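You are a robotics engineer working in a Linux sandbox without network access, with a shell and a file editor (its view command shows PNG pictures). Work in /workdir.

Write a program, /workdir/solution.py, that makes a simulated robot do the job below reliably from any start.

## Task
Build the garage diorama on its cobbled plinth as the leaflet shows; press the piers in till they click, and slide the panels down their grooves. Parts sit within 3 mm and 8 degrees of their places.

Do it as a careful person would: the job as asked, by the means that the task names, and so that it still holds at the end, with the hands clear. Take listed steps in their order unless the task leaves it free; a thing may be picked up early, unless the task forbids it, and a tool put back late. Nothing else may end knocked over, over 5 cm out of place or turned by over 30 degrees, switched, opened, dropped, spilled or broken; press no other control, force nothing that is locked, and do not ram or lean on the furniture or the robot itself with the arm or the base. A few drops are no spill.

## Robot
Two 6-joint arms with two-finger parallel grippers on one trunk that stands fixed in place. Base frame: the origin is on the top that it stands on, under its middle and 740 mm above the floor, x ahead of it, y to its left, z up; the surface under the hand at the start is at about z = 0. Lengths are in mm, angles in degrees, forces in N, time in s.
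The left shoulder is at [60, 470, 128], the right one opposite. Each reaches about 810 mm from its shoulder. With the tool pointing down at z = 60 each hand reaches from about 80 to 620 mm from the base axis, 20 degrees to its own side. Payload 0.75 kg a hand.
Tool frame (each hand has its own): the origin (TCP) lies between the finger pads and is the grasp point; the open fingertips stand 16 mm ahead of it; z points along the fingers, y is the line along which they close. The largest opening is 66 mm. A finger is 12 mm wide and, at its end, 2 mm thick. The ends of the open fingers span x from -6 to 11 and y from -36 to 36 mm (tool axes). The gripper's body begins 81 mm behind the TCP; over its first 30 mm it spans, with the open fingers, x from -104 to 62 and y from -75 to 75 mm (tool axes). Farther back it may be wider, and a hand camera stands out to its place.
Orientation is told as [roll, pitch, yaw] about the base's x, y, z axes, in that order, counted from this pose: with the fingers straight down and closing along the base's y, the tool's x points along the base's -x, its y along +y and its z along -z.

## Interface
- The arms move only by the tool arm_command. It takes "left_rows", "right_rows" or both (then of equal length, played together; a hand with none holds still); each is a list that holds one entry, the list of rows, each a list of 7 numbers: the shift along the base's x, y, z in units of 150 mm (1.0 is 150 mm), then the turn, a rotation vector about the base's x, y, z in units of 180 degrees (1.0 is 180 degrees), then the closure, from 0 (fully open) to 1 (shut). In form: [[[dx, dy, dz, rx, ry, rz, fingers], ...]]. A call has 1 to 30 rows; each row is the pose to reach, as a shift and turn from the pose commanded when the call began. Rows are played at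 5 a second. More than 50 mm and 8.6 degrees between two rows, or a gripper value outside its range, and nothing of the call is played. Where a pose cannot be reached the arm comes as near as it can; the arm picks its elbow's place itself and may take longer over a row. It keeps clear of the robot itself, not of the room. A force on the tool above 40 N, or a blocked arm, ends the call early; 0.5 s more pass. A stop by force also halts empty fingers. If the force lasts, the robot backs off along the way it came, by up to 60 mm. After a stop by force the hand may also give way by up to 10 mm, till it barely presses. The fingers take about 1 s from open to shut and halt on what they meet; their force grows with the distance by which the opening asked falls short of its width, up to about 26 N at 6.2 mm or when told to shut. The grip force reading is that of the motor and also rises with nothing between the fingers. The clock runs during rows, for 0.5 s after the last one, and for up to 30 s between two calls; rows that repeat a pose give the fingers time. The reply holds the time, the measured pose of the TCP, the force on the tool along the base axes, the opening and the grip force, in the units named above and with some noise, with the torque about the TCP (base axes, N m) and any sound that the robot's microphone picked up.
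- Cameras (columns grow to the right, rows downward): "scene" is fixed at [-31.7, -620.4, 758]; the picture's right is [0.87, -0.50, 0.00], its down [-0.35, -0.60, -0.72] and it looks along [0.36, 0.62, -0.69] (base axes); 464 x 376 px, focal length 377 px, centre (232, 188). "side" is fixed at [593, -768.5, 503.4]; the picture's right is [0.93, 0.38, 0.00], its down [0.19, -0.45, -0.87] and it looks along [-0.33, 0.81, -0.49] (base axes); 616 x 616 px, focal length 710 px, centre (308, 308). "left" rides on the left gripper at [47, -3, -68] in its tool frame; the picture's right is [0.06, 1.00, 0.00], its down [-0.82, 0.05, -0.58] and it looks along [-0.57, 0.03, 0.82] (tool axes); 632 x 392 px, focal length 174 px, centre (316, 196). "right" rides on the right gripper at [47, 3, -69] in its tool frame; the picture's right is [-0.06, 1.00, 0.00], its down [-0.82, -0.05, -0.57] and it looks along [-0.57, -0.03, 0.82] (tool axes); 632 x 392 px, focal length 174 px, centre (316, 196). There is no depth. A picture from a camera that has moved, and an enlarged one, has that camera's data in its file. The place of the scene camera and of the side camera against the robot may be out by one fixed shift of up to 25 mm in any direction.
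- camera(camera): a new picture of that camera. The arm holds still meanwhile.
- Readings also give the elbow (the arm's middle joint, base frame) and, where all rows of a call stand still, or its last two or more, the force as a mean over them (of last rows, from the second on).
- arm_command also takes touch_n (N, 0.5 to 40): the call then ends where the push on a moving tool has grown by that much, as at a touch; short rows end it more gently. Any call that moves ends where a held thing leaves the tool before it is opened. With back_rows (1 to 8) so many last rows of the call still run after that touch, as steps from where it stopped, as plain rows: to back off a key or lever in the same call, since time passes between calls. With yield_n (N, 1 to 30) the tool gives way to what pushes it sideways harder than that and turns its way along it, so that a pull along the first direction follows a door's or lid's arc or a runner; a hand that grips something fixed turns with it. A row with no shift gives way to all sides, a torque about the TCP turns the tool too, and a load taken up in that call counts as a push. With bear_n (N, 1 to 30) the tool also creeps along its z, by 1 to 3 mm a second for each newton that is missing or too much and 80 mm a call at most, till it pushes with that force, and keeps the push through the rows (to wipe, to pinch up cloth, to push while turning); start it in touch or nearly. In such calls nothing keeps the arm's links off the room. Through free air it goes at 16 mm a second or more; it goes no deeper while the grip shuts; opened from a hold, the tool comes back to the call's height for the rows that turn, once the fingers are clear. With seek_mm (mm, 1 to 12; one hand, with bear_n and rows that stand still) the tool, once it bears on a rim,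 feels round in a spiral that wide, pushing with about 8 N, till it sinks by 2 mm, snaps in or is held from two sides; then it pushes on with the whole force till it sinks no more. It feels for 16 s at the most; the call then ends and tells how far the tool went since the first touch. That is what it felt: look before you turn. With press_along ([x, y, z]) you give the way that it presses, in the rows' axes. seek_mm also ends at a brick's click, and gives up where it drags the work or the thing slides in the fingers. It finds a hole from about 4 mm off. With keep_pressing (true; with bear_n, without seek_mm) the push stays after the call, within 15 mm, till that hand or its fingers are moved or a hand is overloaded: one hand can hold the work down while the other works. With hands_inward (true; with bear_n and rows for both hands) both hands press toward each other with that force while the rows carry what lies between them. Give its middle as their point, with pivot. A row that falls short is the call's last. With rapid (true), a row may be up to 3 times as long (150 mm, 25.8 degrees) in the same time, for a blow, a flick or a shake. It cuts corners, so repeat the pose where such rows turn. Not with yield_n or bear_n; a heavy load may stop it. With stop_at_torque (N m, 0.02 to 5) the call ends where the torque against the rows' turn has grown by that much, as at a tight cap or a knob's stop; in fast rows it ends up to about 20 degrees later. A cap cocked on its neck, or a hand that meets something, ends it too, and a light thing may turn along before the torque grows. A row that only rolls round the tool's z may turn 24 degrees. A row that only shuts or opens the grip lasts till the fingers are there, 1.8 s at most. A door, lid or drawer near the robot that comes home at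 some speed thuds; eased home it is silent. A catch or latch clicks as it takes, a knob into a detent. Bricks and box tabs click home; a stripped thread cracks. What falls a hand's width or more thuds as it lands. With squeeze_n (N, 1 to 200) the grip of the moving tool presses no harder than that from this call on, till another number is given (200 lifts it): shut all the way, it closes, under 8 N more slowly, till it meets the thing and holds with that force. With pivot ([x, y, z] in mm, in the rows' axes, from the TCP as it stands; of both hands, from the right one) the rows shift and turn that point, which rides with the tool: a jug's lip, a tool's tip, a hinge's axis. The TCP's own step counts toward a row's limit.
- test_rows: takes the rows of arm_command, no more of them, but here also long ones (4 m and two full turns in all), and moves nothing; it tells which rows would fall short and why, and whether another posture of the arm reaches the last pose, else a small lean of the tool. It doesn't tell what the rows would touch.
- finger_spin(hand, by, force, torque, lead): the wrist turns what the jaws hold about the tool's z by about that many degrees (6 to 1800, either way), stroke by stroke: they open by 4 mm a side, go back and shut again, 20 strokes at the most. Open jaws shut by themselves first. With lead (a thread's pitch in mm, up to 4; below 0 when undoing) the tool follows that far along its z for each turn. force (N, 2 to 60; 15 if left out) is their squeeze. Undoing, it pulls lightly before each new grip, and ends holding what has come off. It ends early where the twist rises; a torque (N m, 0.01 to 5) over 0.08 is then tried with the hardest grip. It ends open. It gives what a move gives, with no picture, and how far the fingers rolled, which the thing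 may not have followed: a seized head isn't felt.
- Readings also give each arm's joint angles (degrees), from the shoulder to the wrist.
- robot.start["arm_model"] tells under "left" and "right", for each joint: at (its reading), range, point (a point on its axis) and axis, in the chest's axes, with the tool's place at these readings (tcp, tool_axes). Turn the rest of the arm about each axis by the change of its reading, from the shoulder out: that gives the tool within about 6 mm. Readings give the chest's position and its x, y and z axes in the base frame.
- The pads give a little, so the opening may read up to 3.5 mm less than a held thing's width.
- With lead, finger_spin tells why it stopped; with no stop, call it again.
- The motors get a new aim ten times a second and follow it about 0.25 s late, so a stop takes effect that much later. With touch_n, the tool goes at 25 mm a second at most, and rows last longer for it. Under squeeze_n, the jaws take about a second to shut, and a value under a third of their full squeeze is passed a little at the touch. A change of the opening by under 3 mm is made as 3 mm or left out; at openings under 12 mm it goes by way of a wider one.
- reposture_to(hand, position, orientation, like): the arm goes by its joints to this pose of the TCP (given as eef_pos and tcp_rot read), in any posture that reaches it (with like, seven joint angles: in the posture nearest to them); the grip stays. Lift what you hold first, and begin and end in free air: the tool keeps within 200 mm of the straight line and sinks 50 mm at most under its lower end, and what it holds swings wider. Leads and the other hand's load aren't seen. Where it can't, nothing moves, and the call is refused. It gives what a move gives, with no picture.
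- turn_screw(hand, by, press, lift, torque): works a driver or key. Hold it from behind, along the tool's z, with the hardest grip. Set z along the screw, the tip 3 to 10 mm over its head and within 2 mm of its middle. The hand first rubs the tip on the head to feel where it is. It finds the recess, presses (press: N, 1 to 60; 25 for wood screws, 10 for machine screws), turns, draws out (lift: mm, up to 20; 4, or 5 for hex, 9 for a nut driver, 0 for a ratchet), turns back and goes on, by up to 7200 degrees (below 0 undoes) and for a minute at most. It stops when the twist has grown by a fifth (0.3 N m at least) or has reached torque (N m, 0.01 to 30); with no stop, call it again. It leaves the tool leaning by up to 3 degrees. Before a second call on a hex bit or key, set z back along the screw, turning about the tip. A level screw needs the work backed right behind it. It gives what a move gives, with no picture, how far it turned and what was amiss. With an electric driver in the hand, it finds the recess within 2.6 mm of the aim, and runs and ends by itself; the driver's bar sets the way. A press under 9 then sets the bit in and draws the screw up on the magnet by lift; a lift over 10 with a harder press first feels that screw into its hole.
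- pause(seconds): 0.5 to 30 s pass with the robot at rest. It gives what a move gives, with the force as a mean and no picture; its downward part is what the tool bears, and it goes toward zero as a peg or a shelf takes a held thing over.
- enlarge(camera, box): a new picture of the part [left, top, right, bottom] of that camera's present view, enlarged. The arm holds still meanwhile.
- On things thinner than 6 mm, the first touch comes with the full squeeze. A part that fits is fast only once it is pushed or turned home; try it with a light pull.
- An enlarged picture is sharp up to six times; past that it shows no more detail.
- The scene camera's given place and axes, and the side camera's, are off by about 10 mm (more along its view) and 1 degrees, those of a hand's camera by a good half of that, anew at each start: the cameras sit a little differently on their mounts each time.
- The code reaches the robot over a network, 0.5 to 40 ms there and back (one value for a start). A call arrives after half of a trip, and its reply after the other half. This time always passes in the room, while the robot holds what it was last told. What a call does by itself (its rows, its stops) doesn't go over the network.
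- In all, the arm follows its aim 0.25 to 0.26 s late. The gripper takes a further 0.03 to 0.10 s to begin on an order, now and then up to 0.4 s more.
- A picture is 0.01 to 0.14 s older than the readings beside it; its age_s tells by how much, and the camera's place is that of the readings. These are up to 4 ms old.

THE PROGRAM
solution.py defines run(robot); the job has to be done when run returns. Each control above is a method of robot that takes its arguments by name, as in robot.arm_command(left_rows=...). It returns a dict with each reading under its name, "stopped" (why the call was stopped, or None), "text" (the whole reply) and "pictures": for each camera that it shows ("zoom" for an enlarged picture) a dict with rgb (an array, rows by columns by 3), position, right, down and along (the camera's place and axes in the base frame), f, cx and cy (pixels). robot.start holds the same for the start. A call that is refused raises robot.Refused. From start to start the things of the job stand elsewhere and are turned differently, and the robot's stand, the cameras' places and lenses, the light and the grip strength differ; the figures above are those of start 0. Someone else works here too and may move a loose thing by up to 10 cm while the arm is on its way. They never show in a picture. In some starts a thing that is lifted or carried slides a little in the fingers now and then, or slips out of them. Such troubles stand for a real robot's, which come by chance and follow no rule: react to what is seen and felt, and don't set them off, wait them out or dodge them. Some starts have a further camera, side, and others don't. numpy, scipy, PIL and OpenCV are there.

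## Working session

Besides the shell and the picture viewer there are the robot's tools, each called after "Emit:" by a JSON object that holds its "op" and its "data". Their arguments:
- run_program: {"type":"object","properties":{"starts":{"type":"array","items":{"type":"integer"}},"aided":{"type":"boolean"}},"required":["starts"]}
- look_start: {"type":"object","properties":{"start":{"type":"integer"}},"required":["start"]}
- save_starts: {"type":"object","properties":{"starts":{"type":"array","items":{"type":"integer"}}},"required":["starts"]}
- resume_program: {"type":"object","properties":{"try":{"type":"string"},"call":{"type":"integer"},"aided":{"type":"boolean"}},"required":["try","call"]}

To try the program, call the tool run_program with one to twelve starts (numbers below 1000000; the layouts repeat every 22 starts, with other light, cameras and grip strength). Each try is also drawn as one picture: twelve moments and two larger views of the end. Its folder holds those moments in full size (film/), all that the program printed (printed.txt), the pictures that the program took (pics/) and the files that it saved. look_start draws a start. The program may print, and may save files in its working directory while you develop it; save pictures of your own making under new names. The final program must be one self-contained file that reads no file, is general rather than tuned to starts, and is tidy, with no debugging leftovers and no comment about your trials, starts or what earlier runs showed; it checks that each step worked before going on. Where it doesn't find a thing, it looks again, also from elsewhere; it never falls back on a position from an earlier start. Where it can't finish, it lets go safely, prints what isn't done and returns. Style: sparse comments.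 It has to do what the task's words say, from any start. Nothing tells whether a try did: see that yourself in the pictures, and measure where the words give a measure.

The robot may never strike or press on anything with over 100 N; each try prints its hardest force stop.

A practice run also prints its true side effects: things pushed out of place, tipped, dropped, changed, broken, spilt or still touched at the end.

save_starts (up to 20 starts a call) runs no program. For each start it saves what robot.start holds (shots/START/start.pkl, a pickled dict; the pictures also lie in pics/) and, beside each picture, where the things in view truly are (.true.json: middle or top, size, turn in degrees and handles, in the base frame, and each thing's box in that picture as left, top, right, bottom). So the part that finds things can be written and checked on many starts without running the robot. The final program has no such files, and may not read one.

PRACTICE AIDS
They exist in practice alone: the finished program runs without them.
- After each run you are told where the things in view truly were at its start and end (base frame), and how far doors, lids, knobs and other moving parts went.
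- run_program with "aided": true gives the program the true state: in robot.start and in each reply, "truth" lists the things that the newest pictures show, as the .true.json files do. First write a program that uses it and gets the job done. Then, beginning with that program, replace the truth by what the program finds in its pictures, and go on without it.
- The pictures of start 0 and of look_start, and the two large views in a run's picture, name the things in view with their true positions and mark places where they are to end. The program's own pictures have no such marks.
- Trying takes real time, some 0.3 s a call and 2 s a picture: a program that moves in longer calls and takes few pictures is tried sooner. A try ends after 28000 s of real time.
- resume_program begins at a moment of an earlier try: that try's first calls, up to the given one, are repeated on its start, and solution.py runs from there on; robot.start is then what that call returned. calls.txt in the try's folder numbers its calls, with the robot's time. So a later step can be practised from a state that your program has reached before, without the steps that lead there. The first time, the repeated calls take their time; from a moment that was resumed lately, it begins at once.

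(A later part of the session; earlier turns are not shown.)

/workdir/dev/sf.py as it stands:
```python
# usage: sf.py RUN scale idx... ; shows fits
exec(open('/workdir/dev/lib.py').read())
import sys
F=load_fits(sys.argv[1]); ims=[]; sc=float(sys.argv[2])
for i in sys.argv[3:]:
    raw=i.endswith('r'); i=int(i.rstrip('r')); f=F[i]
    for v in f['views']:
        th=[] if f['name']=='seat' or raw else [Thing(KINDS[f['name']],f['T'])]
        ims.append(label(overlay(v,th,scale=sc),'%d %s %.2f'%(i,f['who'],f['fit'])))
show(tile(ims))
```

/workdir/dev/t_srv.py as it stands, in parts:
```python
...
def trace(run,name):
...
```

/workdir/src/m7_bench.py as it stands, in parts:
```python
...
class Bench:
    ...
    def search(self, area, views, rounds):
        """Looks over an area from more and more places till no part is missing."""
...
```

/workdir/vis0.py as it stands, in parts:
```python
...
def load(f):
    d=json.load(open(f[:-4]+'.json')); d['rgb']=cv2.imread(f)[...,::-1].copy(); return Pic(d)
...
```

```bash
cd /workdir && cat src/m6_plan.py
```

```text
MAP_LOW, MAP_CELL, MAP_SIZE = np.array([-540.0, -780.0]), 1.5, (640, 1040)
MARGINS = (1.5, 4.0, 9.0, 18.0)
FINGER_COSTS, BODY_COSTS, TRAVEL_COSTS = (np.inf, 0.4, 0.1, 0), (np.inf, np.inf, 1.0, 0.3), (np.inf, 20, 4, 0.5)
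PAD_MIDDLE, FINGERTIP = 2.3, 16.0
ARM_BASE = Shape([turned([(230, 0), (230, 50)], HAND_PAINT), turned([(170, 0), (170, 240)], HAND_PAINT)])
MAST = Shape([turned([(105, 0), (105, 45)], HAND_PAINT), turned([(70, 0), (70, 900)], HAND_PAINT)])


def map_points():
    return MAP_LOW + np.indices(MAP_SIZE).transpose(1, 2, 0) * MAP_CELL


def map_index(points):
    cells = np.clip(((points[..., :2] - MAP_LOW) / MAP_CELL + 0.5).astype(np.int32), 0, np.array(MAP_SIZE) - 1)
    return cells[..., 0] * MAP_SIZE[1] + cells[..., 1]


def disc(radius):
    return cv2.getStructuringElement(cv2.MORPH_ELLIPSE, (2 * round(radius / MAP_CELL) + 1,) * 2)


def bare_ground(views):
    """Where some view shows the bare mat or the bare table."""
    points = map_points()[::2, ::2]
    beyond = (np.abs(points) - MAT_HALF).max(2)
    points, bare = np.dstack([points, MAT_TOP * (beyond < 0)]), np.abs(beyond) < 4
    for view in views:
        clear = view.clear[..., None] > 0.9
        masks = cv2.erode((np.dstack(mat_and_wood(view)) & clear).astype(np.uint8), np.ones((3, 3)))
        seen = cv2.remap(masks, view.project(points).astype(np.float32), None, cv2.INTER_NEAREST)
        bare |= (np.where(beyond < 0, seen[..., 0], seen[..., 1]) > 0) & (unit(points - view.T[:3, 3])[..., 2] < -0.3)
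    return cv2.morphologyEx(bare.astype(np.uint8).repeat(2, 0).repeat(2, 1), cv2.MORPH_CLOSE, disc(3)) > 0


class Terrain:
    """The height of all that stands on the table, widened by several margins."""

    def __init__(self, things, ground):
        height = ground.copy()
        for thing in things:
            corners = apply(thing.T, thing.shape.corners)
            low, high = (divmod(map_index(p), MAP_SIZE[1]) for p in (corners.min(0) - 2, corners.max(0) + 2))
            patch = height[low[0]:high[0] + 1, low[1]:high[1] + 1]
            points = MAP_LOW + (np.indices(patch.shape).reshape(2, -1).T + low) * MAP_CELL
            eye = np.r_[thing.middle[:2], 1e5]
            rays = unit(np.c_[points, np.zeros(len(points))] - eye)
            np.maximum(patch, (eye[2] + thing.shape.cast(thing.T, eye, rays)[0] * rays[:, 2]).reshape(patch.shape), patch)
        self.levels = [(cv2.dilate(height, disc(margin)) + margin).ravel() for margin in MARGINS]

    def cost(self, poses, points, prices):
        """For each pose, the price of the least margin that the points fall within."""
        world = np.einsum("nij,pj->npi", poses[:, :3, :3].astype(np.float32), points.astype(np.float32), optimize=True)
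        world += poses[:, None, :3, 3].astype(np.float32)
        index, cost, near = map_index(world), np.zeros(len(poses)), np.arange(len(poses))
        for level, price in zip(self.levels[::-1], prices[::-1]):
            near = near[(world[near, :, 2] < level[index[near]]).any(1)]
            cost[near] = price
        return cost

    def hand_cost(self, poses, opening):
        fingers, body = hand_points(opening)
        cost = self.cost(poses, body, BODY_COSTS)
        free = cost < np.inf
        cost[free] += self.cost(poses[free], fingers, FINGER_COSTS)
        return cost


@functools.lru_cache(None)
def hand_points(opening):
    """Points on the fingers, and points on and in the rest of the hand."""
    fingers, body = (Shape(solids) for solids in (hand_shape(opening).solids[:2], hand_shape(opening).solids[2:]))
    inner = body.filled(22.0)
    return (np.r_[fingers.corners, fingers.marks[::4, 0]],
            np.r_[body.corners, body.marks[::4, 0], inner[body.outside(inner).min(1) < 0]])


class Grasps:
    """The ways to hold a kind of part, as poses of the tool in the part's frame."""

    def __init__(self, kind):
        rows = []
        for across, width, point, least, most in kind.holds:
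            opening = int(max(width, min(np.ptp(kind.corners @ across), 22)) + 13)
            closed = np.concatenate(hand_points(round(width)))
            leans = np.arange(-most, most + 1, 7.5 if most > 60 else 5)
            for lean, (beyond, cost) in itertools.product(leans, [(7.5, 0), (4.5, 0.4), (2, 2)][:1 + len(kind.rests)]):
                R = pointing(math.atan2(-across[0], across[1]), lean * DEG)
                G = pose(point - R @ [PAD_MIDDLE, 0, FINGERTIP - beyond], R)
                if abs(lean) >= least and kind.outside(apply(G, closed)).min() > -1.3:
                    rows.append((G, width, opening, cost))
        self.poses, self.widths, self.openings, self.costs = (np.array(column) for column in zip(*rows))
        ends = [np.eye(4)] + [pose(kind.height * Z, rot_y(math.pi))] * (kind is DRUM)
        self.turns = np.array([end @ pose(R=rot_z(2 * math.pi * k / kind.turns)) for end in ends for k in range(kind.turns)])
        self.kind = kind

    def headroom(self, T, tools):
        """How far the tool must rise for its fingertips to clear the part."""
        return np.maximum(apply(T, self.kind.corners)[:, 2].max() - tools[..., 2, 3] + FINGERTIP + 8, 22)

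    def prices(self, arm, T, terrain, rise=0.0, fussy=1.0):
        """The cost of each grasp of a part at T, for each of the part's like turns."""
        tools = T @ self.turns[:, None] @ self.poses
        above = tools.copy()
        above[..., 2, 3] += np.maximum(self.headroom(T, tools), rise)
        lean = np.arccos(np.clip(-tools[..., 2, 2], -1, 1)) / DEG
        askew = np.abs(tools[..., 2, 1])
        cost = np.maximum(fussy * arm.strain(tools), arm.strain(above)) + fussy * (lean / 60) ** 2
        cost += self.costs / 2 + 6 * askew
        cost += 0.5 * np.maximum(tools[..., 2, 0], 0)
        cost[(lean > 76) | (askew > askew.min(0).max() + 0.1) | (askew > 0.6)] = np.inf
        for opening in set(self.openings):
            these = (cost < np.inf) & (self.openings == opening)
            cost[these] += terrain.hand_cost(tools[these], opening)
        return cost


grasps_of = functools.lru_cache(None)(Grasps)


class Move:
    """One arm's carrying of a part to a pose, with the tool at grasp in the part's frame."""

    def __init__(self, arm, grasps, index, turn, target, final):
        self.arm, self.target, self.final = arm, target, final
        self.grasp, self.turn = grasps.poses[index], turn
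        self.width, self.opening = grasps.widths[index], grasps.openings[index]
        self.key = arm.name, index


def plan(arms, part, goal, entry, terrain, stations, avoid=()):
    """The first move of the cheapest way to bring a part to its goal, if need be by setting it down between."""
    grasps = grasps_of(part.shape)

    def prices(T, *more):
        table = np.array([grasps.prices(arm, T, terrain, *more) for arm in arms])
        for name, index in avoid:
            table[[arm.name for arm in arms].index(name), :, index] += 1.5
        return table.min(1), table.argmin(1)

    (source, source_turn), stops = prices(part.T), [(goal, *prices(goal, entry + 14, 2.0))]
    onward, toll = stops[0][1][None], 2 + 0.012 * part.shape.slenderness ** 2
    if (source + onward).min() > toll + 0.5:
        stops += [(T, *prices(T)) for T in stations()]
        costs = np.array([cost for _, cost, _ in stops])
        onward = np.where(np.arange(len(stops))[:, None, None] == 0, costs, np.inf)
        for _ in range(3):
            onward[1:] = costs[1:] + (costs[1:] + onward.min(0)).min((1, 2), keepdims=True) + toll
    total = source + onward
    stop, side, index = np.unravel_index(total.argmin(), total.shape)
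    if total.min() == np.inf:
        return None
    T, _, turn = stops[stop]
    move = Move(arms[side], grasps, index, grasps.turns[source_turn[side, index]], T @ grasps.turns[turn[side, index]], stop == 0)
    move.cost = total.min()
    return move


def routes(arm, q):
    """Ways to joint positions, each with a toll: direct, then higher and higher, then round about."""
    start, end = arm.tool()[2, 3], arm.tool(q)[2, 3]
    for height in (-1, 30, 70, 120, 180):
        top = max(start, end) + height if height > 0 else 0
        up, over = arm.raised(arm.q, top - start), arm.raised(q, top - end)
        yield height / 200, [arm.q, up, over, q]
    for aside in np.random.default_rng(0).normal(size=(60, 6)) * 30 * DEG:
        via = (up + over) / 2 + aside
        if arm.strain(arm.tool(via)) < np.inf and np.abs(arm.joints_for(arm.tool(via)) - via).max() < DEG:
            yield 2 + norm(aside), [arm.q, up, via, over, q]


def travel(arm, q, terrain):
    """Moves to joint positions, with the hand and its load clear of the terrain."""
    points = np.concatenate([*hand_points(round(arm.opening)), arm.load])
    ends = np.array([arm.tool(), arm.tool(q)])
    best, way = np.inf, None
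    for toll, stops in routes(arm, q):
        if toll < best:
            path = [p for a, b in zip(stops, stops[1:]) if b is not a for p in arm.sweep(a, b)]
            poses = np.array([arm.tool(a + (b - a) * k / 3) for a, b in zip([arm.q, *path], path) for k in (1, 2, 3)])
            aside = norm((poses[:, None] - ends)[..., :2, [0, 2, 3]] * [60, 100, 1]).max(-1).min(1) > 5
            cost = toll + terrain.cost(poses[aside], points, TRAVEL_COSTS).max(initial=0)
            best, way = (cost, path) if cost < best else (best, way)
        elif best < 5:
            break
    if way is None:
        raise Trouble("the %s arm finds no free way" % arm.name)
    arm.follow(way)


def sight(eyes, lens, clear, points):
    """For cameras and points: how well each is seen, and from which of six sides."""
    local = np.einsum("npi,nij->npj", points - eyes[:, None, :3, 3], eyes[:, :3, :3])
    uv = local[..., :2] / np.maximum(local[..., 2:], 1) * lens.f + lens.c
    u, v = np.moveaxis(np.clip(uv, 0, lens.size - 1).astype(int), -1, 0)
    way = unit(points - eyes[:, None, :3, 3])
    worth = lens.inside(uv, 6) * clear[v, u] * np.minimum(200 / norm(local), 1.2) * np.clip(-way[..., 2] * 2.5 - 0.5, 0, 1)
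    worth *= np.clip(0.4 + 1.5 * norm(way[..., :2]), 0, 1)
    return worth, (np.arctan2(way[..., 1], way[..., 0]) * 3 / math.pi % 6).astype(int) % 6


def viewpoints(arm, points, terrain, views, count):
    """Joint positions from which the hand's camera adds most to what the views show of some points."""
    seen, index = np.zeros((len(points), 6)), np.arange(len(points))
    for view in views:
        worth, side = (a[0] for a in sight(view.T[None], view, view.clear, points))
        seen[index, side] = np.maximum(seen[index, side], worth)
    low, high = np.maximum(points.min(0)[:2] - 130, FIELD[0]), np.minimum(points.max(0)[:2] + 130, FIELD[1])
    turns = [pointing(yaw * DEG, tilt * DEG) for yaw in range(0, 360, 45) for tilt in (0, 25)]
    poses = np.array([pose((x, y, z), R) for x in np.arange(low[0], high[0], 65) for y in np.arange(low[1], high[1], 65)
                      for z in (150, 190) for R in turns])
    poses = poses[arm.strain(poses) < 1]
    poses = poses[terrain.cost(poses, np.concatenate([*hand_points(66), arm.load]), TRAVEL_COSTS) == 0]
    arm.lens.T, arm.lens.hand = arm.mount, Thing(hand_shape(66), np.eye(4))
    worth, side = sight(poses @ arm.mount, arm.lens, arm.lens.clear, points)
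    chosen = []
    for _ in range(count if len(poses) else 0):
        gain = np.maximum(worth - seen[index, side], 0)
        best = (np.exp(-seen.sum(1)) * (1 - np.exp(-gain))).sum(1).argmax()
        if gain[best].max() > 0.1:
            seen[index, side[best]] += gain[best]
            chosen.append(arm.joints_for(poses[best]))
    tour = [arm.q]
    while chosen:
        tour.append(chosen.pop(int(norm(np.array(chosen) - tour[-1]).argmin())))
    return tour[1:]
```

View /workdir/v/a.png

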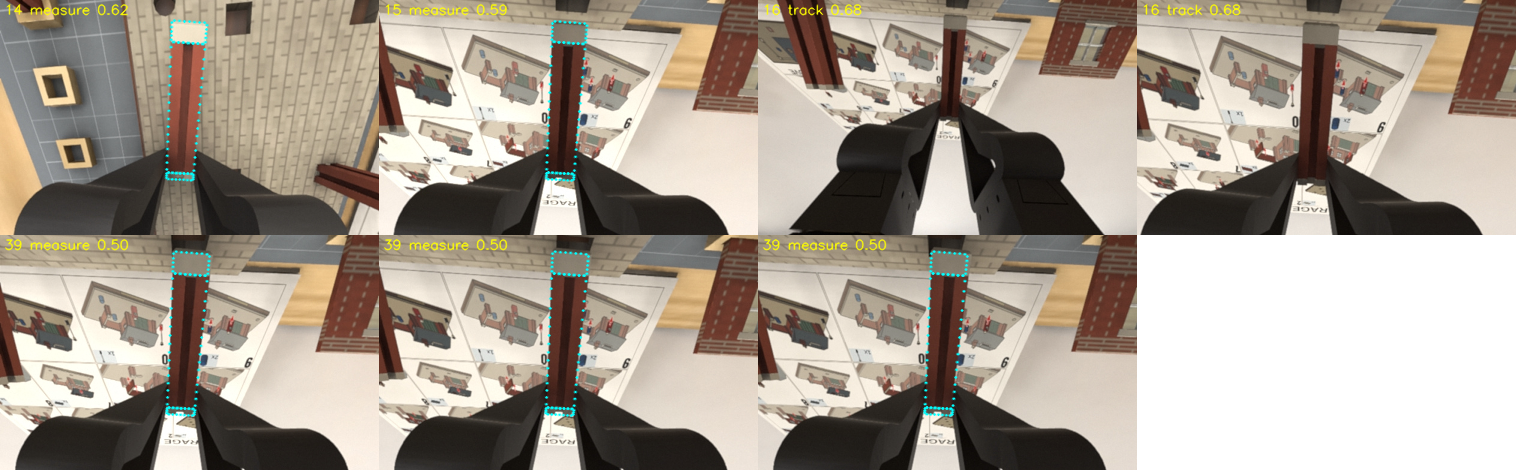

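```bash
cd /workdir && cat src/m4_arm.py; python3 - <<'E'
import pickle,numpy as np
L=pickle.load(open('/workdir/runs/031_start134/log.pkl','rb'))
for e in L[350:359]:
    r=e['reply']; print(e['n'],e['name'],{k:(len(v[0]) if 'rows' in k else v) for k,v in e['args'].items()},r.get('left_eef_pos'),r.get('left_width'),r.get('left_contact_force'))
E
```

```text
SHOULDER = np.array([60.0, 470.0, 128.0])
UPPER_ARM = np.array([60.0, 0.0, 300.0])
FOREARM = 300.0
HAND = 199.7
JOINT_LOW = np.array([-170, -100, 16, -170, 14, -171]) * DEG
JOINT_HIGH = np.array([170, 66, 172, 170, 122, 171]) * DEG
FRICTION = np.array([0.1, 0.31, 0.2, 0.13, 0.18, 0.19]) * DEG
# Weights at the elbow, the wrist and the hand, in N, as each joint bears them.
WEIGHTS = np.array([[0, 6.6, 0, 0, 0, 0], [0, 3.9, 3.9, 0, 0, 0], [0, 3.9, 3.9, 3.9, 3.9, 3.9]])
JOINT_SETS = np.array(list(itertools.product((0, 1), repeat=6))[1:])
STIFFNESS = np.array([250, 265, 227, 100, 100, 50]) * 1000.0
FULL_OPENING = 66.0
READING_NOISE = np.r_[[0.15] * 3, [0.04 * DEG] * 3]
FINE = np.r_[0.5, 0.5, 1.5, 0.6 * DEG, 0.6 * DEG, 0.4 * DEG]
SHAKE = np.array([0.1, 0.15, 0.25, 0.12, 0.2, 0.15]) * DEG


def forward(q, side, links=False):
    """The tool's pose as seen from the shoulder; with links, also each joint's point and axis."""
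    turret = rot_z(side * q[0])
    elbow = turret @ rot_y(q[1]) @ UPPER_ARM
    fore = turret @ rot_y(q[1] + q[2])
    wrist = elbow + fore[:, 2] * FOREARM
    rolled = fore @ rot_z(side * q[3])
    R = rolled @ rot_y(q[4]) @ rot_z(side * q[5])
    T = pose(wrist + R[:, 2] * HAND, R)
    if not links:
        return T
    points = np.array([0 * Z, 0 * Z, elbow, wrist, wrist, wrist])
    axes = np.array([side * Z, turret[:, 1], turret[:, 1], side * fore[:, 2], rolled[:, 1], side * R[:, 2]])
    return T, points, axes


def backward(T, side):
    """Joint angles for poses as seen from the shoulder, elbow up; NaN beyond reach."""
    wrist = T[..., :3, 3] - T[..., :3, 2] * HAND
    x, y, z = np.moveaxis(wrist, -1, 0)
    upper, lean = norm(UPPER_ARM), math.atan2(UPPER_ARM[0], UPPER_ARM[2])
    cosine = (norm(wrist) ** 2 - upper ** 2 - FOREARM ** 2) / (2 * upper * FOREARM)
    bend = np.arccos(np.where(np.abs(cosine) <= 1, cosine, np.nan))
    turn = np.arctan2(y, x)
    lift = np.arctan2(np.hypot(x, y), z) - lean - np.arctan2(FOREARM * np.sin(bend), upper + FOREARM * cosine)
    c, s, cp, sp = np.cos(turn), np.sin(turn), np.cos(lift + bend + lean), np.sin(lift + bend + lean)
    fore = np.stack([c * cp, s * cp, -sp, -s, c, 0 * c, c * sp, s * sp, cp], -1).reshape(*c.shape, 3, 3)
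    W = fore @ T[..., :3, :3]
    return np.stack([side * turn, lift, bend + lean, side * np.arctan2(W[..., 1, 2], W[..., 0, 2]),
                     np.arccos(np.clip(W[..., 2, 2], -1, 1)), side * np.arctan2(W[..., 2, 1], -W[..., 2, 0])], -1)


class Arm:
    """One arm, with a model of where its tool and camera truly are."""

    def __init__(self, robot, name):
        self.robot, self.name = robot, name
        self.side = 1 if name == "right" else -1
        self.shoulder = SHOULDER * [1, -self.side, 1]
        self.closure, self.load, self.clicks = 0.0, np.zeros((0, 3)), 0
        self.grey = np.zeros(2)
        self.read(robot.start)
        self.aim, self.trim = self.q, np.zeros((2, 6))
        self.lens = View(robot.start["pictures"][name], name)
        self.told_mount = inv(self.reading) @ self.lens.told
        self.base, self.offsets, self.mount = pose(self.shoulder), np.zeros(6), self.told_mount

    def read(self, reply):
        turn = Rotation.from_euler("xyz", reply[self.name + "_tcp_rot"], degrees=True).as_matrix()
        self.reading = pose(reply[self.name + "_eef_pos"], turn * [-1, 1, -1])
        self.q = self.joints_of(self.reading)
        self.opening = reply[self.name + "_width"]
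        self.force = np.array(reply[self.name + "_contact_force"])
        heard = reply.get("heard") or ""
        self.clicks += heard.count("snap") - heard.count("pop")

    def joints_of(self, reading):
        return backward(shifted(reading, -self.shoulder), self.side)

    def tool(self, q=None):
        return self.base @ forward((self.q if q is None else q) + self.offsets, self.side)

    def joints_for(self, T):
        return backward(inv(self.base) @ T, self.side) - self.offsets

    def solve(self, T):
        """Joint readings that bring the tool to T."""
        q = self.joints_for(T)
        if not ((q > JOINT_LOW) & (q < JOINT_HIGH)).all():
            raise Trouble("the %s arm cannot reach that far" % self.name)
        return q

    def strain(self, poses):
        """A cost that grows toward the joints' limits, the stretched arm and the straight wrist."""
        q = self.joints_for(poses)
        room = np.minimum(q - JOINT_LOW, JOINT_HIGH - q) / DEG
        room[..., 2] = np.minimum(room[..., 2], (q[..., 2] + self.offsets[2] - JOINT_LOW[2]) / DEG)
        cost = np.maximum(1 - room / [20, 15, 58, 20, 25, 20], 0) ** 2 @ [1.5, 1.5, 2.8, 1.5, 1.5, 1.5]
        return np.where((room > [3, 4, 9, 5, 4, 4]).all(-1), cost, np.inf)

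    def jacobian(self, point):
        _, points, axes = forward(self.q + self.offsets, self.side, True)
        axes = axes @ self.base[:3, :3].T
        return np.r_[np.cross(axes, point - apply(self.base, points)).T, axes.T]

    def lead(self, q, way):
        """How far the aims must lie from the joints, against weight and friction, to move them a way (-1 to 1)."""
        T, points, axes = forward(q, self.side, True)
        masses = np.array([points[2], points[3], points[3] + 100 * T[:3, 2]])
        sag = (WEIGHTS * np.cross(axes, masses[:, None] - points)[..., 2]).sum(0) / STIFFNESS
        return sag + self.trim[0] + way * (FRICTION + 0.45 * np.abs(sag) * (WEIGHTS[1] > 0) + self.trim[1])

    def reposture(self, aim):
        """Sets the joints' aims outright, which is steadier than rows; for free air."""
        T = shifted(forward(aim, self.side), self.shoulder)
        angles = Rotation.from_matrix(T[:3, :3] * [-1, 1, -1]).as_euler("xyz", degrees=True)
        try:
            reply = self.robot.reposture_to(hand=self.name, position=T[:3, 3].tolist(), orientation=angles.tolist(),
                                            like=np.insert(self.q / DEG, 2, 0).tolist())
        except self.robot.Refused:
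            return self.play([aim])
        self.read(reply)
        self.aim = self.q if reply["stopped"] else aim
        return not reply["stopped"]

    def play(self, aims, **options):
        """Plays joint aims as rows, and tells whether they ran to their end."""
        queue = []
        for a, b in zip([self.aim, *aims], aims):
            step = gap(forward(b, self.side), forward(a, self.side))
            count = int(max(norm(step[:3]) / 45, norm(step[3:]) / (7.8 * DEG))) + 1
            queue += [a + (b - a) * k / count for k in range(1, count + 1)]
        while True:
            now, queue = (queue, []) if len(queue) <= 30 else (queue[:24], queue[24:])
            start = forward(self.aim, self.side)
            steps = [gap(forward(aim, self.side), start) for aim in now]
            rows = [[*(s[:3] / 150).tolist(), *(s[3:] / math.pi).tolist(), self.closure] for s in steps]
            reply = self.robot.arm_command(**{self.name + "_rows": [rows]}, **options)
            self.read(reply)
            self.aim = self.q if reply["stopped"] else now[-1]
            if reply["stopped"] or not queue:
                return not reply["stopped"]

    def relax(self):
        """Aims at where the arm stands, so that it presses on nothing."""
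        self.reposture(self.aim_for(np.zeros(6)))

    def send(self, aims, **options):
        """Like play, but eases off after a stop."""
        finished = self.play(aims, **options)
        if not finished:
            self.relax()
        return finished

    def follow(self, path, **options):
        """Moves through joint positions, aiming ahead by each joint's lag."""
        aims = [q + self.lead(q, np.clip((q - before) / (0.05 * DEG), -1, 1)) for before, q in zip([self.q, *path], path)]
        self.trim *= 0.9 ** len(path)
        if not self.send(aims + aims[-1:], **options):
            raise Trouble("the %s arm met something" % self.name)

    def sweep(self, a, b):
        """Joint positions from a to b, a row apart."""
        poses = [self.tool(a + (b - a) * k / 8) for k in range(9)]
        steps = np.array([gap(after, before) for before, after in zip(poses, poses[1:])])
        count = int(8 * max(norm(steps[:, :3]).max() / 34, norm(steps[:, 3:]).max() / (6.5 * DEG))) + 1
        return [a + (b - a) * k / count for k in range(1, count + 1)]

    def swing(self, q):
        """A move by the joints, for free air."""
        self.follow(self.sweep(self.q, q))

    def raised(self, q, by):
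        """The joints for a tool so much higher, drawn in toward the shoulder where it must be."""
        T = self.tool(q)
        inward = unit((self.base[:3, 3] - T[:3, 3]) * [1, 1, 0])
        poses = np.array([shifted(T, by * Z + inward * k) for k in np.linspace(0, by, 9)])
        costs = self.strain(poses) + np.linspace(0, 1.5, 9)
        return self.joints_for(poses[costs.argmin()]) if by > 0 and costs.min() < np.inf else q

    def line(self, T, step=15.0, **options):
        """A straight move."""
        start = self.tool()
        twist = gap(T, start)
        count = int(max(norm(twist[:3]) / step, norm(twist[3:]) / (5 * DEG))) + 1
        self.follow([self.solve(nudged(start, twist * k / count)) for k in range(1, count + 1)], **options)

    def lift(self, by):
        """Straight up, or as nearly so as the arm can."""
        T = shifted(self.tool(), by * Z)
        self.line(T, step=7) if self.strain(T) < np.inf else self.swing(self.raised(self.q, by))

    def miss(self, T, tip):
        now = self.tool()
        return np.r_[apply(T, tip) - apply(now, tip), gap(T, now)[3:]]

    def aim_for(self, change, push=0.0):
        """The aims for a small move of some joints, with the others at rest, and for a downward push in N."""
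        return (self.q + change + self.lead(self.q, np.sign(change))
                - push * self.jacobian(self.tool()[:3, 3])[2] / STIFFNESS)

    def correction(self, T, tip, within):
        """The change of as few joints as will do, since each joint that moves lands a little off."""
        scale = np.kron(np.eye(2), within[1].T) / within[0][:, None]
        error, J = scale @ self.miss(T, tip), scale @ self.jacobian(apply(self.tool(), tip))
        changes = np.linalg.pinv(J * JOINT_SETS[:, None]) @ error * JOINT_SETS
        cost = ((error - changes @ J.T) ** 2).sum(1) + JOINT_SETS @ (0.1 + 0.03 * norm(J.T * SHAKE[:, None]) ** 2)
        return np.abs(error).max(), changes[cost.argmin()]

    def settle(self, T, tip=(0, 0, 0), within=FINE, axes=np.eye(3), tries=12, free=True):
        """Trims the joints until a point of the tool stands at its place, learning their lag meanwhile."""
        for attempt in range(tries):
            worst, change = self.correction(T, tip, (within, axes))
            if worst < 1 + max(0, attempt - 4) / 8:
                return True
            way, before, aim = np.sign(change), self.q, self.aim_for(change)
            if not (self.reposture(aim) if free else self.send([aim])):
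                raise Trouble("the %s arm met something" % self.name)
            moved = self.q - before
            short = np.clip(change - moved, -2 * FRICTION, 2 * FRICTION) + way * (way * moved < 0.02 * DEG) * 0.3 * FRICTION
            self.trim = np.clip(self.trim + [0.45 * short, 0.25 * way * short], [-3 * FRICTION, -0.6 * FRICTION], 3 * FRICTION)
        return False

    def grip(self, opening):
        self.closure = 1 - opening / FULL_OPENING
        self.send([self.aim])

    def view_of(self, picture):
        view = View(picture, self.name)
        view.q = self.joints_of(view.told @ inv(self.told_mount))
        view.hand = Thing(hand_shape(round(min(self.opening + 1, FULL_OPENING))), None)
        return self.place(view)

    def place(self, view):
        view.grey, view.hand.T = self.grey, self.tool(view.q)
        view.T = view.hand.T @ self.mount
        return view

    def look(self):
        return self.view_of(self.robot.camera(camera=self.name)["pictures"][self.name])

    def look_at(self, points):
        """An enlarged picture of some points."""
        lens = self.lens
        lens.T = self.tool() @ self.mount
        uv = np.clip(lens.project(np.reshape(points, (-1, 3))), 0, lens.size)
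        size = lens.size * np.clip((1.15 * np.ptp(uv, axis=0) / lens.size).max() + 0.04, 1 / 5, 1)
        corner = np.clip((uv.min(0) + uv.max(0) - size) / 2, 0, lens.size - size)
        reply = self.robot.enlarge(camera=self.name, box=[*corner.tolist(), *(corner + size).tolist()])
        return self.view_of(reply["pictures"]["zoom"])

    def calibrate(self, views):
        """Fits the joints' offsets, the camera's mount and the shoulder's place to the mat's grid."""
        found = [(view.q, *place) for view in views for place in [place_by_grid(view)] if place]
        if len(found) < 7:
            raise Trouble("the %s hand's camera does not find the mat's grid" % self.name)
        base, offsets, mount = self.base, self.offsets, self.mount
        spread = np.r_[[4 * DEG] * 6, [6] * 3, [0.7 * DEG] * 3, 60, 60, 8, 0.7 * DEG, 0.7 * DEG, 6 * DEG]
        covers = np.array([cover for _, _, cover in found]) + np.diag(READING_NOISE ** 2)

        def misses(x):
            x = x * spread
            self.offsets, self.mount, self.base = offsets + x[:6], nudged(mount, x[6:12]), nudged(base, x[12:])
            return np.array([gap(T, self.tool(q) @ self.mount) for q, T, _ in found])

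        # The grid repeats, so views count with their place only once their square is certain.
        waiting, squares, x = np.ones(len(found), bool), np.zeros((len(found), 6)), np.zeros(18)
        while True:
            loose = waiting[:, None, None] * np.diag([1e6, 1e6, 0, 0, 0, 0])
            W = np.linalg.cholesky(np.linalg.inv(covers + loose))
            fit = least_squares(lambda x: np.r_[np.einsum("nji,nj->ni", W, misses(x) - squares).ravel(), x], x,
                                loss="soft_l1", f_scale=2, max_nfev=12)
            x = fit.x
            now = misses(x)
            if not waiting.any():
                break
            J = np.stack([(misses(x + 1e-4 * e) - now)[:, :2] / 1e-4 for e in np.eye(18)], -1)
            doubt = np.einsum("nai,ij,naj->n", J, np.linalg.inv(fit.jac.T @ fit.jac), J)
            sure = waiting & (doubt <= max(doubt[waiting].min(), 4))
            squares[sure, :2] = np.round(now[sure, :2] / GRID) * GRID
            waiting &= ~sure
        self.base = shifted(self.base, np.r_[whole_squares([self.place(view) for view in views]), 0])
        for view in views:
            self.place(view)
351 arm_command {'left_rows': 3} [454.5, 109.8, 102.9] 15.1 [-4.4, 3.5, 9.0]
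352 arm_command {'left_rows': 2} [454.8, 110.3, 110.8] 15.1 [0.6, -1.1, -6.7]
353 enlarge {'camera': 'left', 'box': [113.21256740437849, 0.0, 544.8222632962015, 267.70727973037117]} None None None
354 arm_command {'left_rows': 5} [454.7, 109.9, 136.0] 15.1 [0.5, -2.2, -7.5]
355 arm_command {'left_rows': 1} [454.7, 110.0, 135.8] 15.1 [0.7, -1.3, -1.4]
356 arm_command {'left_rows': 1} [454.7, 110.1, 135.7] 29.2 [-0.7, 0.3, -2.6]
357 arm_command {'left_rows': 6} [455.1, 109.5, 164.5] 29.2 [1.8, -2.1, -6.0]
358 arm_command {'left_rows': 13} [450.1, 127.7, 154.5] 65.9 [-9.5, 11.3, -3.8]
359 camera {'camera': 'left'} None None None
```

```bash
cd /workdir && sed -n '623,660p' runs/031_start134/trace.txt | grep -v settle | cut -c1-170; echo ...; sed -n '700,760p' runs/031_start134/trace.txt | grep -v settle | cut -c1-170; cat dev/stats.py
```

```text
1329 1951.7 searched [-180. -510.  161. -167.] 10 views; missing ['tall pier']
1329 1951.7       lantern [ -42.9 -264.8   14.4] up [-0.58  0.81 -0.04] yaw -56 fit 0.39
1329 1951.7 MOVE lantern right cost 3.3 [ -43. -265.   14.] lean 45 az -54 -> [-16. 122.  21.] lean 48 az -135 goal 
1332 1962.6    fit#215 approach 0.32 [-0.21 -0.47  0.94 -0.81 -0.58 -0.65]
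1332 1962.6    fit#216 approach 0.05 [ 1.61  0.99 -0.04 -0.09  0.03 -1.5 ]
1337 1967.0    fit#217 measure 0.53 [-0.44 -0.02 -0.12 -0.04  0.05 -0.26]
1337 1967.0    took w 2.7 [-1.05 -0.02 -0.34 -0.04 -0.02 -0.26]
1340 1979.1    fit#218 measure 0.44 [-1.34 -0.44 -1.13 -0.   -0.75 -0.05]
1342 1979.1    fit#219 track 0.66 [ 0.36 -0.72 -0.22  0.03  0.02  0.05]
1347 1984.7    touch False aim [0. 0. 0.] off [-0.1   1.12 -0.33  0.22 -0.14  0.1 ] Fz 6 calls 4
1349 1985.6    fit#220 measure 0.42 [-1.38 -0.43 -1.27 -0.01 -0.81 -0.07]
1353 1989.6    touch False aim [-0.36 -0.26  0.35] off [-0.9   1.65 -0.31  0.35 -0.02  0.15] Fz 8 calls 4
1355 1990.5    fit#221 measure 0.37 [-1.99 -0.54 -2.01  0.   -1.4   0.02]
1363 1997.4    touch False aim [-0.16 -0.33  0.12] off [-0.77  0.53 -0.29  0.21 -0.24  0.47] Fz 6 calls 8
1365 1998.3    fit#222 measure 0.38 [-1.94 -0.58 -2.    0.01 -1.41  0.1 ]
1375 2006.7    touch False aim [ 0.57 -0.45  0.02] off [ 1.65  0.35 -0.22  0.11 -0.51 -0.05] Fz 6 calls 10
1377 2007.7    fit#223 measure 0.37 [-1.64 -0.55 -1.73  0.01 -1.2   0.09]
1386 2015.3    touch False aim [-0.11 -0.92  0.16] off [ 0.39  0.22 -0.4   0.09 -0.15 -0.07] Fz 6 calls 9
1388 2016.2    fit#224 measure 0.37 [-1.62 -0.52 -1.72  0.   -1.22  0.03]
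1390 2016.2    fit#225 track 0.61 [-0.13  0.22 -0.23  0.03  0.03  0.02]
1394 2020.7    touch False aim [-0.45 -1.01  0.27] off [ 0.11  0.05 -0.42  0.06 -0.35 -0.61] Fz 6 calls 4
1396 2021.6    fit#226 measure 0.35 [-1.07 -0.42 -1.22 -0.01 -0.81 -0.06]
1400 2025.7    touch False aim [-0.58 -1.24  0.21] off [-0.35 -0.3  -0.27  0.25 -0.17 -0.65] Fz 6 calls 4
1402 2026.6    fit#227 measure 0.36 [-2.   -0.61 -2.18  0.02 -1.71  0.12]
1406 2030.6    touch False aim [-0.58 -1.24  0.21] off [-0.04 -0.7  -0.25 -0.21 -0.31 -0.45] Fz 6 calls 4
1408 2031.5    SLIP [ 0.19 -0.05 -0.12] down [-0.75  0.66] m 0.88
1408 2031.5    fit#228 measure 0.30 [-0.07 -0.15 -0.18 -0.02 -0.08 -0.16]
1413 2036.2    touch False aim [-0.58 -1.24  0.21] off [-0.16 -0.48 -0.26  0.06 -0.35  0.11] Fz 6 calls 5
...
1488 2093.7    touch False aim [ 0.21  5.35 -0.7 ] off [ 0.11  6.46 -1.    0.03 -0.29 -1.66] Fz 7 calls 9
1490 2094.8    SLIP [ 0.12  0.16 -0.18] down [-0.78  0.63] m 0.87
1490 2094.8    fit#241 measure 0.28 [-0.16 -0.23 -0.29 -0.02 -0.1  -0.23]
1494 2098.7    touch False aim [ 0.62 -1.14 -0.07] off [ 0.68  0.15 -0.66  0.58 -0.28 -0.53] Fz 8 calls 4
1496 2099.6    SLIP [ 0.43 -0.04 -0.6 ] down [-0.78  0.62] m 0.85
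1496 2099.6    fit#242 measure 0.27 [-0.09 -0.17 -0.1  -0.02  0.04 -0.28]
1496 2099.6    TROUBLE in insert the lantern does not go into its seat
1496 2099.6    GIVE BACK True
1528 2180.8 searched [-173.  -37.  136.  271.] 12 views; missing ['tall pier']
1528 2180.8       lantern [ 43.3 178.4  12.2] up [1.   0.07 0.01] yaw 6 fit 0.40
1528 2180.8 MOVE lantern left cost 10.1 [ 43. 178.  12.] lean 21 az 4 -> [-150.  -15.   12.] lean 20 az -90 STATION 
1531 2192.2    fit#243 approach 0.27 [-0.28 -0.27 -0.04 -0.01  0.04 -0.14]
1531 2192.2    fit#244 approach 0.06 [-0.08  3.85  0.23  0.04 -0.21  1.59]
1531 2192.2    fit#245 approach 0.23 [ 0.97 -0.07 -2.84  0.1  -2.99 -0.32]
1531 2192.2    fit#246 approach 0.10 [ 2.54 -4.92  1.18 -0.17 -1.28 -0.59]
1536 2196.6    fit#247 measure 0.30 [-0.31 -0.06 -0.02  0.02  0.19  0.18]
1536 2196.6    took w 11.8 [-0.89 -0.06 -0.55  0.02  0.08  0.18]
1538 2203.4    fit#248 measure 0.31 [-0.35 -0.06  0.03  0.02  0.23  0.21]
1550 2213.6    touch False aim [0. 0. 0.] off [ 0.54 -0.   -0.42 -0.07  0.16  0.7 ] Fz 11 calls 11
1554 2216.9    fit#249 confirm 0.27 [ 1.09 -0.21 -0.44 -0.32  0.02  0.78]
1554 2216.9    fit#250 confirm 0.18 [ 1.05  1.49 -1.48 -0.93  0.03 -0.12]
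1554 2216.9    fit#251 confirm 0.10 [ 0.34  0.93 -0.79 -0.44  0.02 -0.48]
1554 2216.9 MOVE lantern right cost 4.0 [-149.  -68.   12.] lean 18 az -90 -> [-16. 122.  21.] lean 73 az 30 goal 
1557 2229.4    fit#252 approach 0.02 [ 0.02  0.22  0.05  0.05  0.   -0.02]
1557 2229.4    fit#253 approach 0.21 [-0.73 -0.08 -0.   -0.   -0.   -0.3 ]
1557 2229.4    fit#254 approach 0.10 [-4.73  1.8   0.82  0.88 -0.16 -1.36]
1557 2229.4    fit#255 approach 0.21 [ -1.14 -10.11   0.24  -0.26  -0.08  -0.6 ]
1557 2229.4    TROUBLE in approach the lantern has moved
1557 2229.4    GIVE BACK False
1589 2304.0 searched [-299. -223.    1.   82.] 12 views; missing ['tall pier']
1589 2304.0       lantern [-149.6   -4.7   12. ] up [-0.01 -1.    0.01] yaw -93 fit 0.43
1589 2304.0 MOVE lantern right cost 5.3 [-150.   -5.   12.] lean 25 az -90 -> [-16. 122.  21.] lean 65 az 30 goal 
1592 2318.1    fit#256 approach 0.43 [ 0.7  -0.53 -0.13 -0.06 -0.02 -0.1 ]
1592 2318.1    fit#257 approach 0.17 [-3.8   0.45  0.18 -0.17  0.01 -1.33]
1597 2322.5    fit#258 measure 0.52 [-0.02 -0.55  0.2   0.05 -0.05 -0.44]
1597 2322.5    took w 3.1 [-0.28 -0.55 -0.23  0.05 -0.26 -0.44]
1599 2328.9    low match 0.27
1599 2328.9    fit#259 measure 0.55 [-0.03 -0.65  0.55  0.06 -0.29 -0.61]
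1601 2328.9    fit#260 track 0.77 [ 0.35 -0.3  -0.27 -0.04  0.05 -0.08]
1607 2334.0    SLIP [ 1.44 -0.62 -8.69] down [0.9  0.44] m 0.54
1607 2334.0    touch True aim [0. 0. 0.] off [-0.39 -6.93 -4.36 -8.41  0.11 -0.44] Fz 3 calls 5
1609 2336.1    slide True [-0.51 -4.04  0.54 -0.49 -0.22 -0.12] F [ -2.5 -15.3   1. ] unlatched 0
1614 2340.6    fit#261 track 0.76 [-0.12  0.49 -0.3  -0.02  0.04  0.03]
1614 2340.6    fit#262 confirm 0.61 [-0.37 -0.18  0.06 -0.57  1.11 -0.09]
1614 2340.6    fit#263 confirm 0.52 [-1.54 -0.7  -2.52  0.04  0.1   0.17]
1614 2340.6    fit#264 confirm 0.18 [-2.04 -0.98 -0.77 -0.28  0.73 -0.01]
import re,sys,glob,collections,numpy as np
S=collections.defaultdict(list)
for d in sys.argv[1:]:
    kind=None; last=None
    for l in open(d+'/trace.txt'):
        m=re.search(r'MOVE (.*?) (left|right)',l)
        if m: kind=m.group(1)
        m=re.match(r' *(\d+) .*fit#\d+ (\w+) ([\d.]+)',l)
        if m:
            k=(m.group(2),kind); v=float(m.group(3))
            if last==(k,m.group(1)): S[k][-1]=max(S[k][-1],v)
            else: S[k].append(v)
            last=(k,m.group(1))
for k in sorted(S): x=np.sort(S[k]); print('%-10s %-19s n=%-3d'%(*k,len(x)),x[:4],'med %.2f'%np.median(x))
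```

```bash
cd /workdir && OMP_NUM_THREADS=1 python3 dev/sf.py 031_start134 0.8 217 218 228 242 && cat src/m3_fit.py
```

```text
PROFILE = np.arange(-15, 16)


def likeness(view, rgb):
    """How much colours look like each paint, from 0 to 1."""
    red, blue, light = view.tones(rgb)
    light = light - view.level
    plain = (0.3 - np.hypot(red - 0.05, blue + 0.05)) / 0.15
    scores = [np.minimum((red - 0.15) / 0.15, (red + 0.8 * blue - 0.01) / 0.12),
              (blue - red - 0.2) / 0.2,
              np.minimum((-red - blue - 0.15) / 0.15, (0.05 - red) / 0.1),
              np.minimum(plain, (-light - 0.45) / 0.4),
              np.minimum.reduce([(red - blue - 0.06) / 0.07, (0.56 - red + blue) / 0.15, (light + 1.6) / 0.6]),
              np.minimum((0.15 - np.hypot(red, blue - 0.02)) / 0.08, (light + 1.5) / 0.4),
              (-light - 0.2) / 0.4, np.ones_like(red), np.ones_like(red)]
    return np.clip(np.stack(scores, -1), 0, 1)


def first_hits(things, origin, rays):
    reach, paint, normal = (np.array(a) for a in zip(*(t.shape.cast(t.T, origin, rays) for t in things)))
    nearest = reach.argmin(0), np.arange(len(rays))
    return reach[nearest], paint[nearest], normal[nearest]


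def outline(thing, view, others):
    """Points of a thing's edges that a view should show, their normals in it, the paints beside them, weights."""
    eye, marks = view.T[:3, 3], thing.shape.marks @ thing.T[:3, :3].T
    points = marks[:, 0] + thing.T[:3, 3]
    rays = unit(points - eye)
    front = (marks[:, 2:] * rays[:, None]).sum(2) < 0
    sharp = (marks[:, 2] * marks[:, 3]).sum(1) < 0.8
    across = np.cross(rays, marks[:, 1])
    keep = (np.where(sharp, front.any(1), front.sum(1) == 1) & (norm(across) > 0.2)
            & (rays @ view.T[:3, 2] > 0.3) & view.inside(view.project(points), 3))
    points, tangent, across = points[keep], marks[keep, 1], unit(across[keep])
    reach = norm(points - eye)
    aside = across * np.maximum(0.2, reach / view.f)[:, None]
    hits = first_hits([thing, view.hand, *others], eye, unit(np.r_[points - aside, points, points + aside] - eye))
    (near_a, near, near_b), (paint_a, _, paint_b), (normal_a, _, normal_b) = (np.split(a, 3) for a in hits)
    slack = 1 + 5 * norm(aside)
    jump = np.maximum(near_a, near_b) > reach + 2 * slack
    weight = np.where((paint_a != paint_b), 1, 0.3 * (jump | ((normal_a * normal_b).sum(1) < 0.8)))
    keep = (weight > 0) & (near > reach - 0.6) & (np.maximum(paint_a, paint_b) < HAND_PAINT)
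    uv = view.project(points)
    normal = unit((view.project(points + 0.1 * tangent) - uv)[:, ::-1] * [1, -1])
    normal *= np.sign(((view.project(points + aside) - uv) * normal).sum(1))[:, None]
    return points[keep], normal[keep], np.c_[paint_a, paint_b][keep], weight[keep]


def edge_profiles(view, uv, normal, paints, step):
    """Across each edge: the picture's gradient, and how well it suits the paints."""
    image = view.blurred(0.45 * step)
    spots = (uv[:, None] + step * PROFILE[:, None] * normal[:, None]).astype(np.float32)
    along = (step * normal[:, None, ::-1] * [1, -1]).astype(np.float32)
    rgb = np.mean([cv2.remap(image, spots + k * along, None, cv2.INTER_LINEAR, borderMode=cv2.BORDER_REPLICATE)
                   for k in (-1, 0, 1)], 0)
    slope = norm(np.gradient(rgb, axis=1))
    like = likeness(view, rgb)
    a, b = (np.take_along_axis(like, paints[:, k, None, None], 2)[..., 0] for k in (0, 1))
    before, after = (np.clip(np.arange(len(PROFILE)) + k, 0, len(PROFILE) - 1) for k in (-2, 2))
    shade = np.log(rgb.mean(2) + 6)
    dark = np.isin(paints, (BLACK, HOLE)) @ [1, -1]
    # Glossy paint shows its colour only a little way in from its edge.
    deep_a, deep_b = (np.maximum(m, 0.7 * ndimage.maximum_filter1d(m, 5, 1, origin=k)) for m, k in ((a, 2), (b, -2)))
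    contrast = dark[:, None] * (shade[:, after] - shade[:, before] - 0.25 * dark[:, None])
    suits = deep_a[:, before] * deep_b[:, after] * np.clip(1 + 4 * contrast, 0, 1)
    beyond, within = (ndimage.uniform_filter1d(m, 5, 1, origin=k)[:, cells] for m, k, cells in ((a, -2, after), (b, 2, before)))
    own = (paints[:, :1] != paints[:, 1:]) * np.maximum((paints[:, :1] < BLACK) * beyond, (paints[:, 1:] < BLACK) * within)
    strength = slope / (slope + 2 + 0.05 * rgb.mean(2))
    return slope, strength * (0.1 + 0.9 * suits) * (1 - 0.7 * own)


def fit(thing, views, spread, others=(), frame=None, levels=(1, 0.3, 0, 0)):
    """Moves a thing till its edges meet those in the views; spread is in the frame's axes (mm and degrees)."""
    frame = pose(thing.middle) if frame is None else frame
    basis = np.kron(np.eye(2), frame[:3, :3]) * spread * np.repeat([1, DEG], 3)
    start, x, chance = thing.T, np.zeros(6), np.random.default_rng(0)
    for level in levels:
        rows, centre = [], frame[:3, 3] + basis[:3] @ x
        for view in views:
            points, normal, paints, weight = outline(thing, view, others)
            if len(points) < 4:
                continue
            uv = view.project(points)
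            pull = np.stack([((view.project(points + 0.1 * e) - uv) * normal).sum(1) / 0.1 for e in np.eye(3)], 1)
            J = np.c_[pull, np.cross(points - centre, pull)] @ basis
            step = max(0.8, 0.22 * np.median(norm(pull)), level * np.percentile(norm(J), 80) / 5.5)
            slope, score = edge_profiles(view, uv, normal, paints, step)
            noise = np.hypot(0.5, 0.25 * norm(pull) / step) * math.sqrt(1 + weight.sum() / 15)
            rows.append((J / step, slope, score, weight, noise, np.clip(0.3 * norm(pull) / step, 0.9, 3)))
        if not rows:
            thing.fit = 0.0
            return thing
        J, slope, score, share, noise, slack = (np.concatenate(a) for a in zip(*rows))
        # The few edges that alone fix a direction count for more.
        lever = np.einsum("ni,ij,nj->n", J, np.linalg.inv((J.T * share) @ J + 8 * np.eye(6)), J) ** 0.8
        weight = share * lever / np.average(lever, weights=share)
        index, move = np.arange(len(J)), np.zeros(6)
        if level:
            wide = np.pad(ndimage.maximum_filter1d(score, 2, 1) + score, ((0, 0), (1, 1))) / 2
            for scale in (1, 0.4, 0.15):
                tries = move + level * scale * chance.normal(size=(900, 6)) * (np.arange(900) > 0)[:, None]
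                cells = np.clip(np.rint(tries @ J.T).astype(int) - PROFILE[0] + 1, 0, len(PROFILE) + 1)
                move = tries[(wide[index, cells] @ weight / weight.sum() - 0.004 * norm(x + tries) ** 2).argmax()]
        left, mid, right = slope[:, :-2], slope[:, 1:-1], slope[:, 2:]
        peaks = PROFILE[1:-1] + (right - left) / 2 / np.maximum(2 * mid - left - right, 1e-6)
        score = score[:, 1:-1] * ((mid >= left) & (mid > right))
        for width in (2, 1.5, 1.2, 1):
            near = score * np.exp(-0.5 * ((peaks - (J @ move)[:, None]) / (width * slack[:, None])) ** 2)
            best = index, near.argmax(1)
            trust = J.T * weight * near[best] / noise ** 2
            move = np.linalg.solve(trust @ J + np.eye(6), trust @ np.clip(peaks[best], -20, 20) - x)
        x = x + move
        thing.T, thing.fit = nudged(start, basis @ x, frame[:3, 3]), weight @ near[best] / (weight.sum() + 3)
    return thing
```

View /workdir/v/a.png

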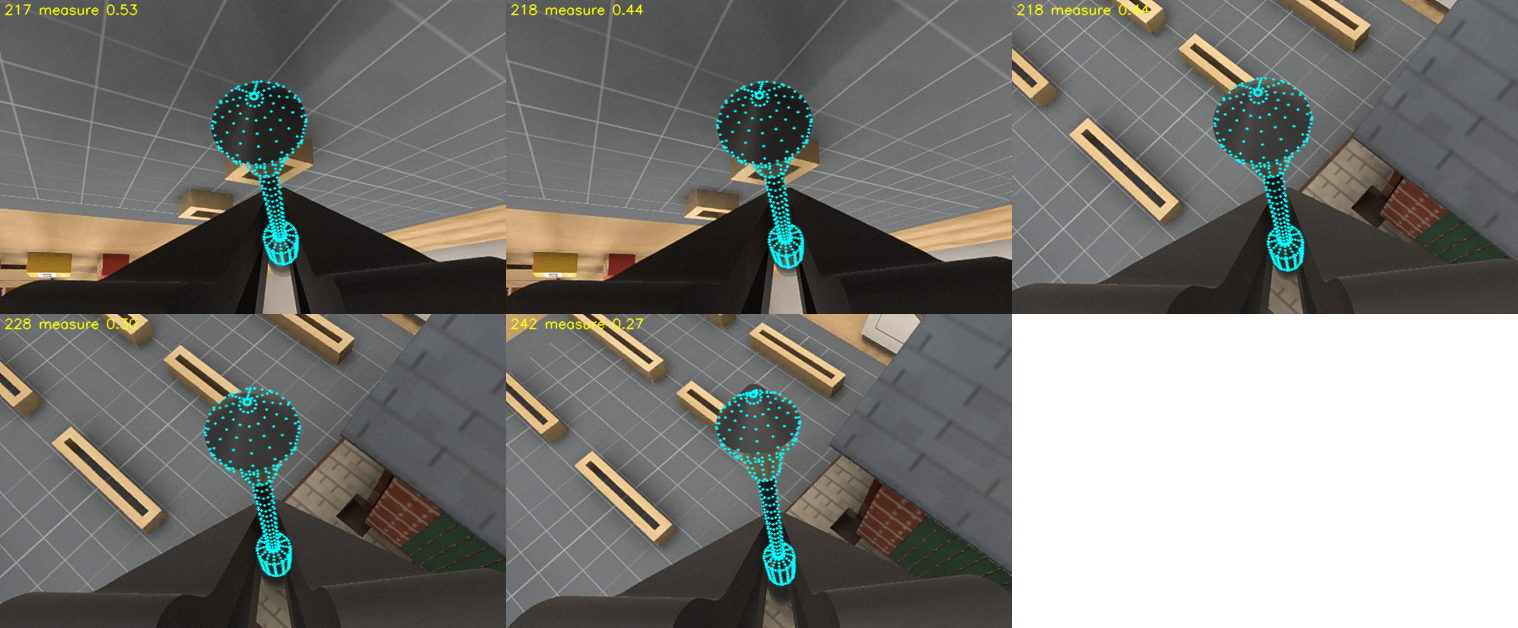

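```bash
cd /workdir && cat > dev/pecks.py <<'E'
import re,sys,collections,numpy as np
S=collections.defaultdict(list)
for d in sys.argv[1:]:
    cur=None
    for l in open(d+'/trace.txt'):
        m=re.search(r'MOVE (.*?) (left|right) cost ([\d.]+).*lean (\d+) az.*lean (\d+) az \S+ (\w+)',l)
        if m:
            cur=dict(run=d[-3:],l0=int(m.group(4)),l1=int(m.group(5)),n=0,w=0,miss=None)
            if m.group(6)=='goal': S[m.group(1)].append(cur)
        m=re.search(r'took w ([\d.]+)',l)
        if m: cur['w']=float(m.group(1))
        m=re.search(r'touch (\w+) aim .* off \[(.*?)\]',l)
        if m and cur:
            cur['n']+=m.group(1)=='False'
            if m.group(1)=='True' and cur['miss'] is None: cur['miss']=np.array(m.group(2).split(),float)[:2]
for k,v in S.items():
    print('%-19s n=%d fails'%(k,len(v)),dict(sorted(collections.Counter(c['n'] for c in v).items())))
    for c in v:
        if c['n']>=3 or k=='lantern': print('      ',c)
E
python3 dev/pecks.py runs/028_start134 runs/029_* runs/030_*
```

```text
tall pier           n=40 fails {0: 38, 1: 2}
short pier          n=20 fails {0: 20}
long window panel   n=10 fails {0: 7, 1: 3}
door panel          n=10 fails {0: 10}
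short window panel  n=20 fails {0: 20}
yard panel          n=20 fails {0: 19, 1: 1}
roof                n=10 fails {0: 10}
chimney             n=10 fails {0: 9, 1: 1}
drum                n=20 fails {0: 16, 1: 3, 2: 1}
pump                n=10 fails {0: 10}
lantern             n=10 fails {0: 7, 1: 1, 2: 1, 3: 1}
       {'run': '134', 'l0': 43, 'l1': 43, 'n': 0, 'w': 3.1, 'miss': array([-0.39, -0.2 ])}
       {'run': '136', 'l0': 43, 'l1': 42, 'n': 2, 'w': 3.2, 'miss': array([-0.  , -4.77])}
       {'run': '137', 'l0': 42, 'l1': 43, 'n': 3, 'w': 3.3, 'miss': array([-0.01,  0.25])}
       {'run': '138', 'l0': 35, 'l1': 35, 'n': 0, 'w': 3.5, 'miss': array([ 0.33, -0.26])}
       {'run': '151', 'l0': 35, 'l1': 35, 'n': 0, 'w': 2.9, 'miss': array([0.33, 0.16])}
       {'run': '141', 'l0': 43, 'l1': 42, 'n': 0, 'w': 3.4, 'miss': array([-0.37,  0.29])}
       {'run': '142', 'l0': 43, 'l1': 42, 'n': 1, 'w': 3.1, 'miss': array([-0.3, -0.7])}
       {'run': '143', 'l0': 35, 'l1': 35, 'n': 0, 'w': 3.1, 'miss': array([0.24, 0.05])}
       {'run': '144', 'l0': 43, 'l1': 42, 'n': 0, 'w': 3.1, 'miss': array([-0.09, -0.43])}
       {'run': '145', 'l0': 35, 'l1': 35, 'n': 0, 'w': 2.9, 'miss': array([-0.35, -0.35])}
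```

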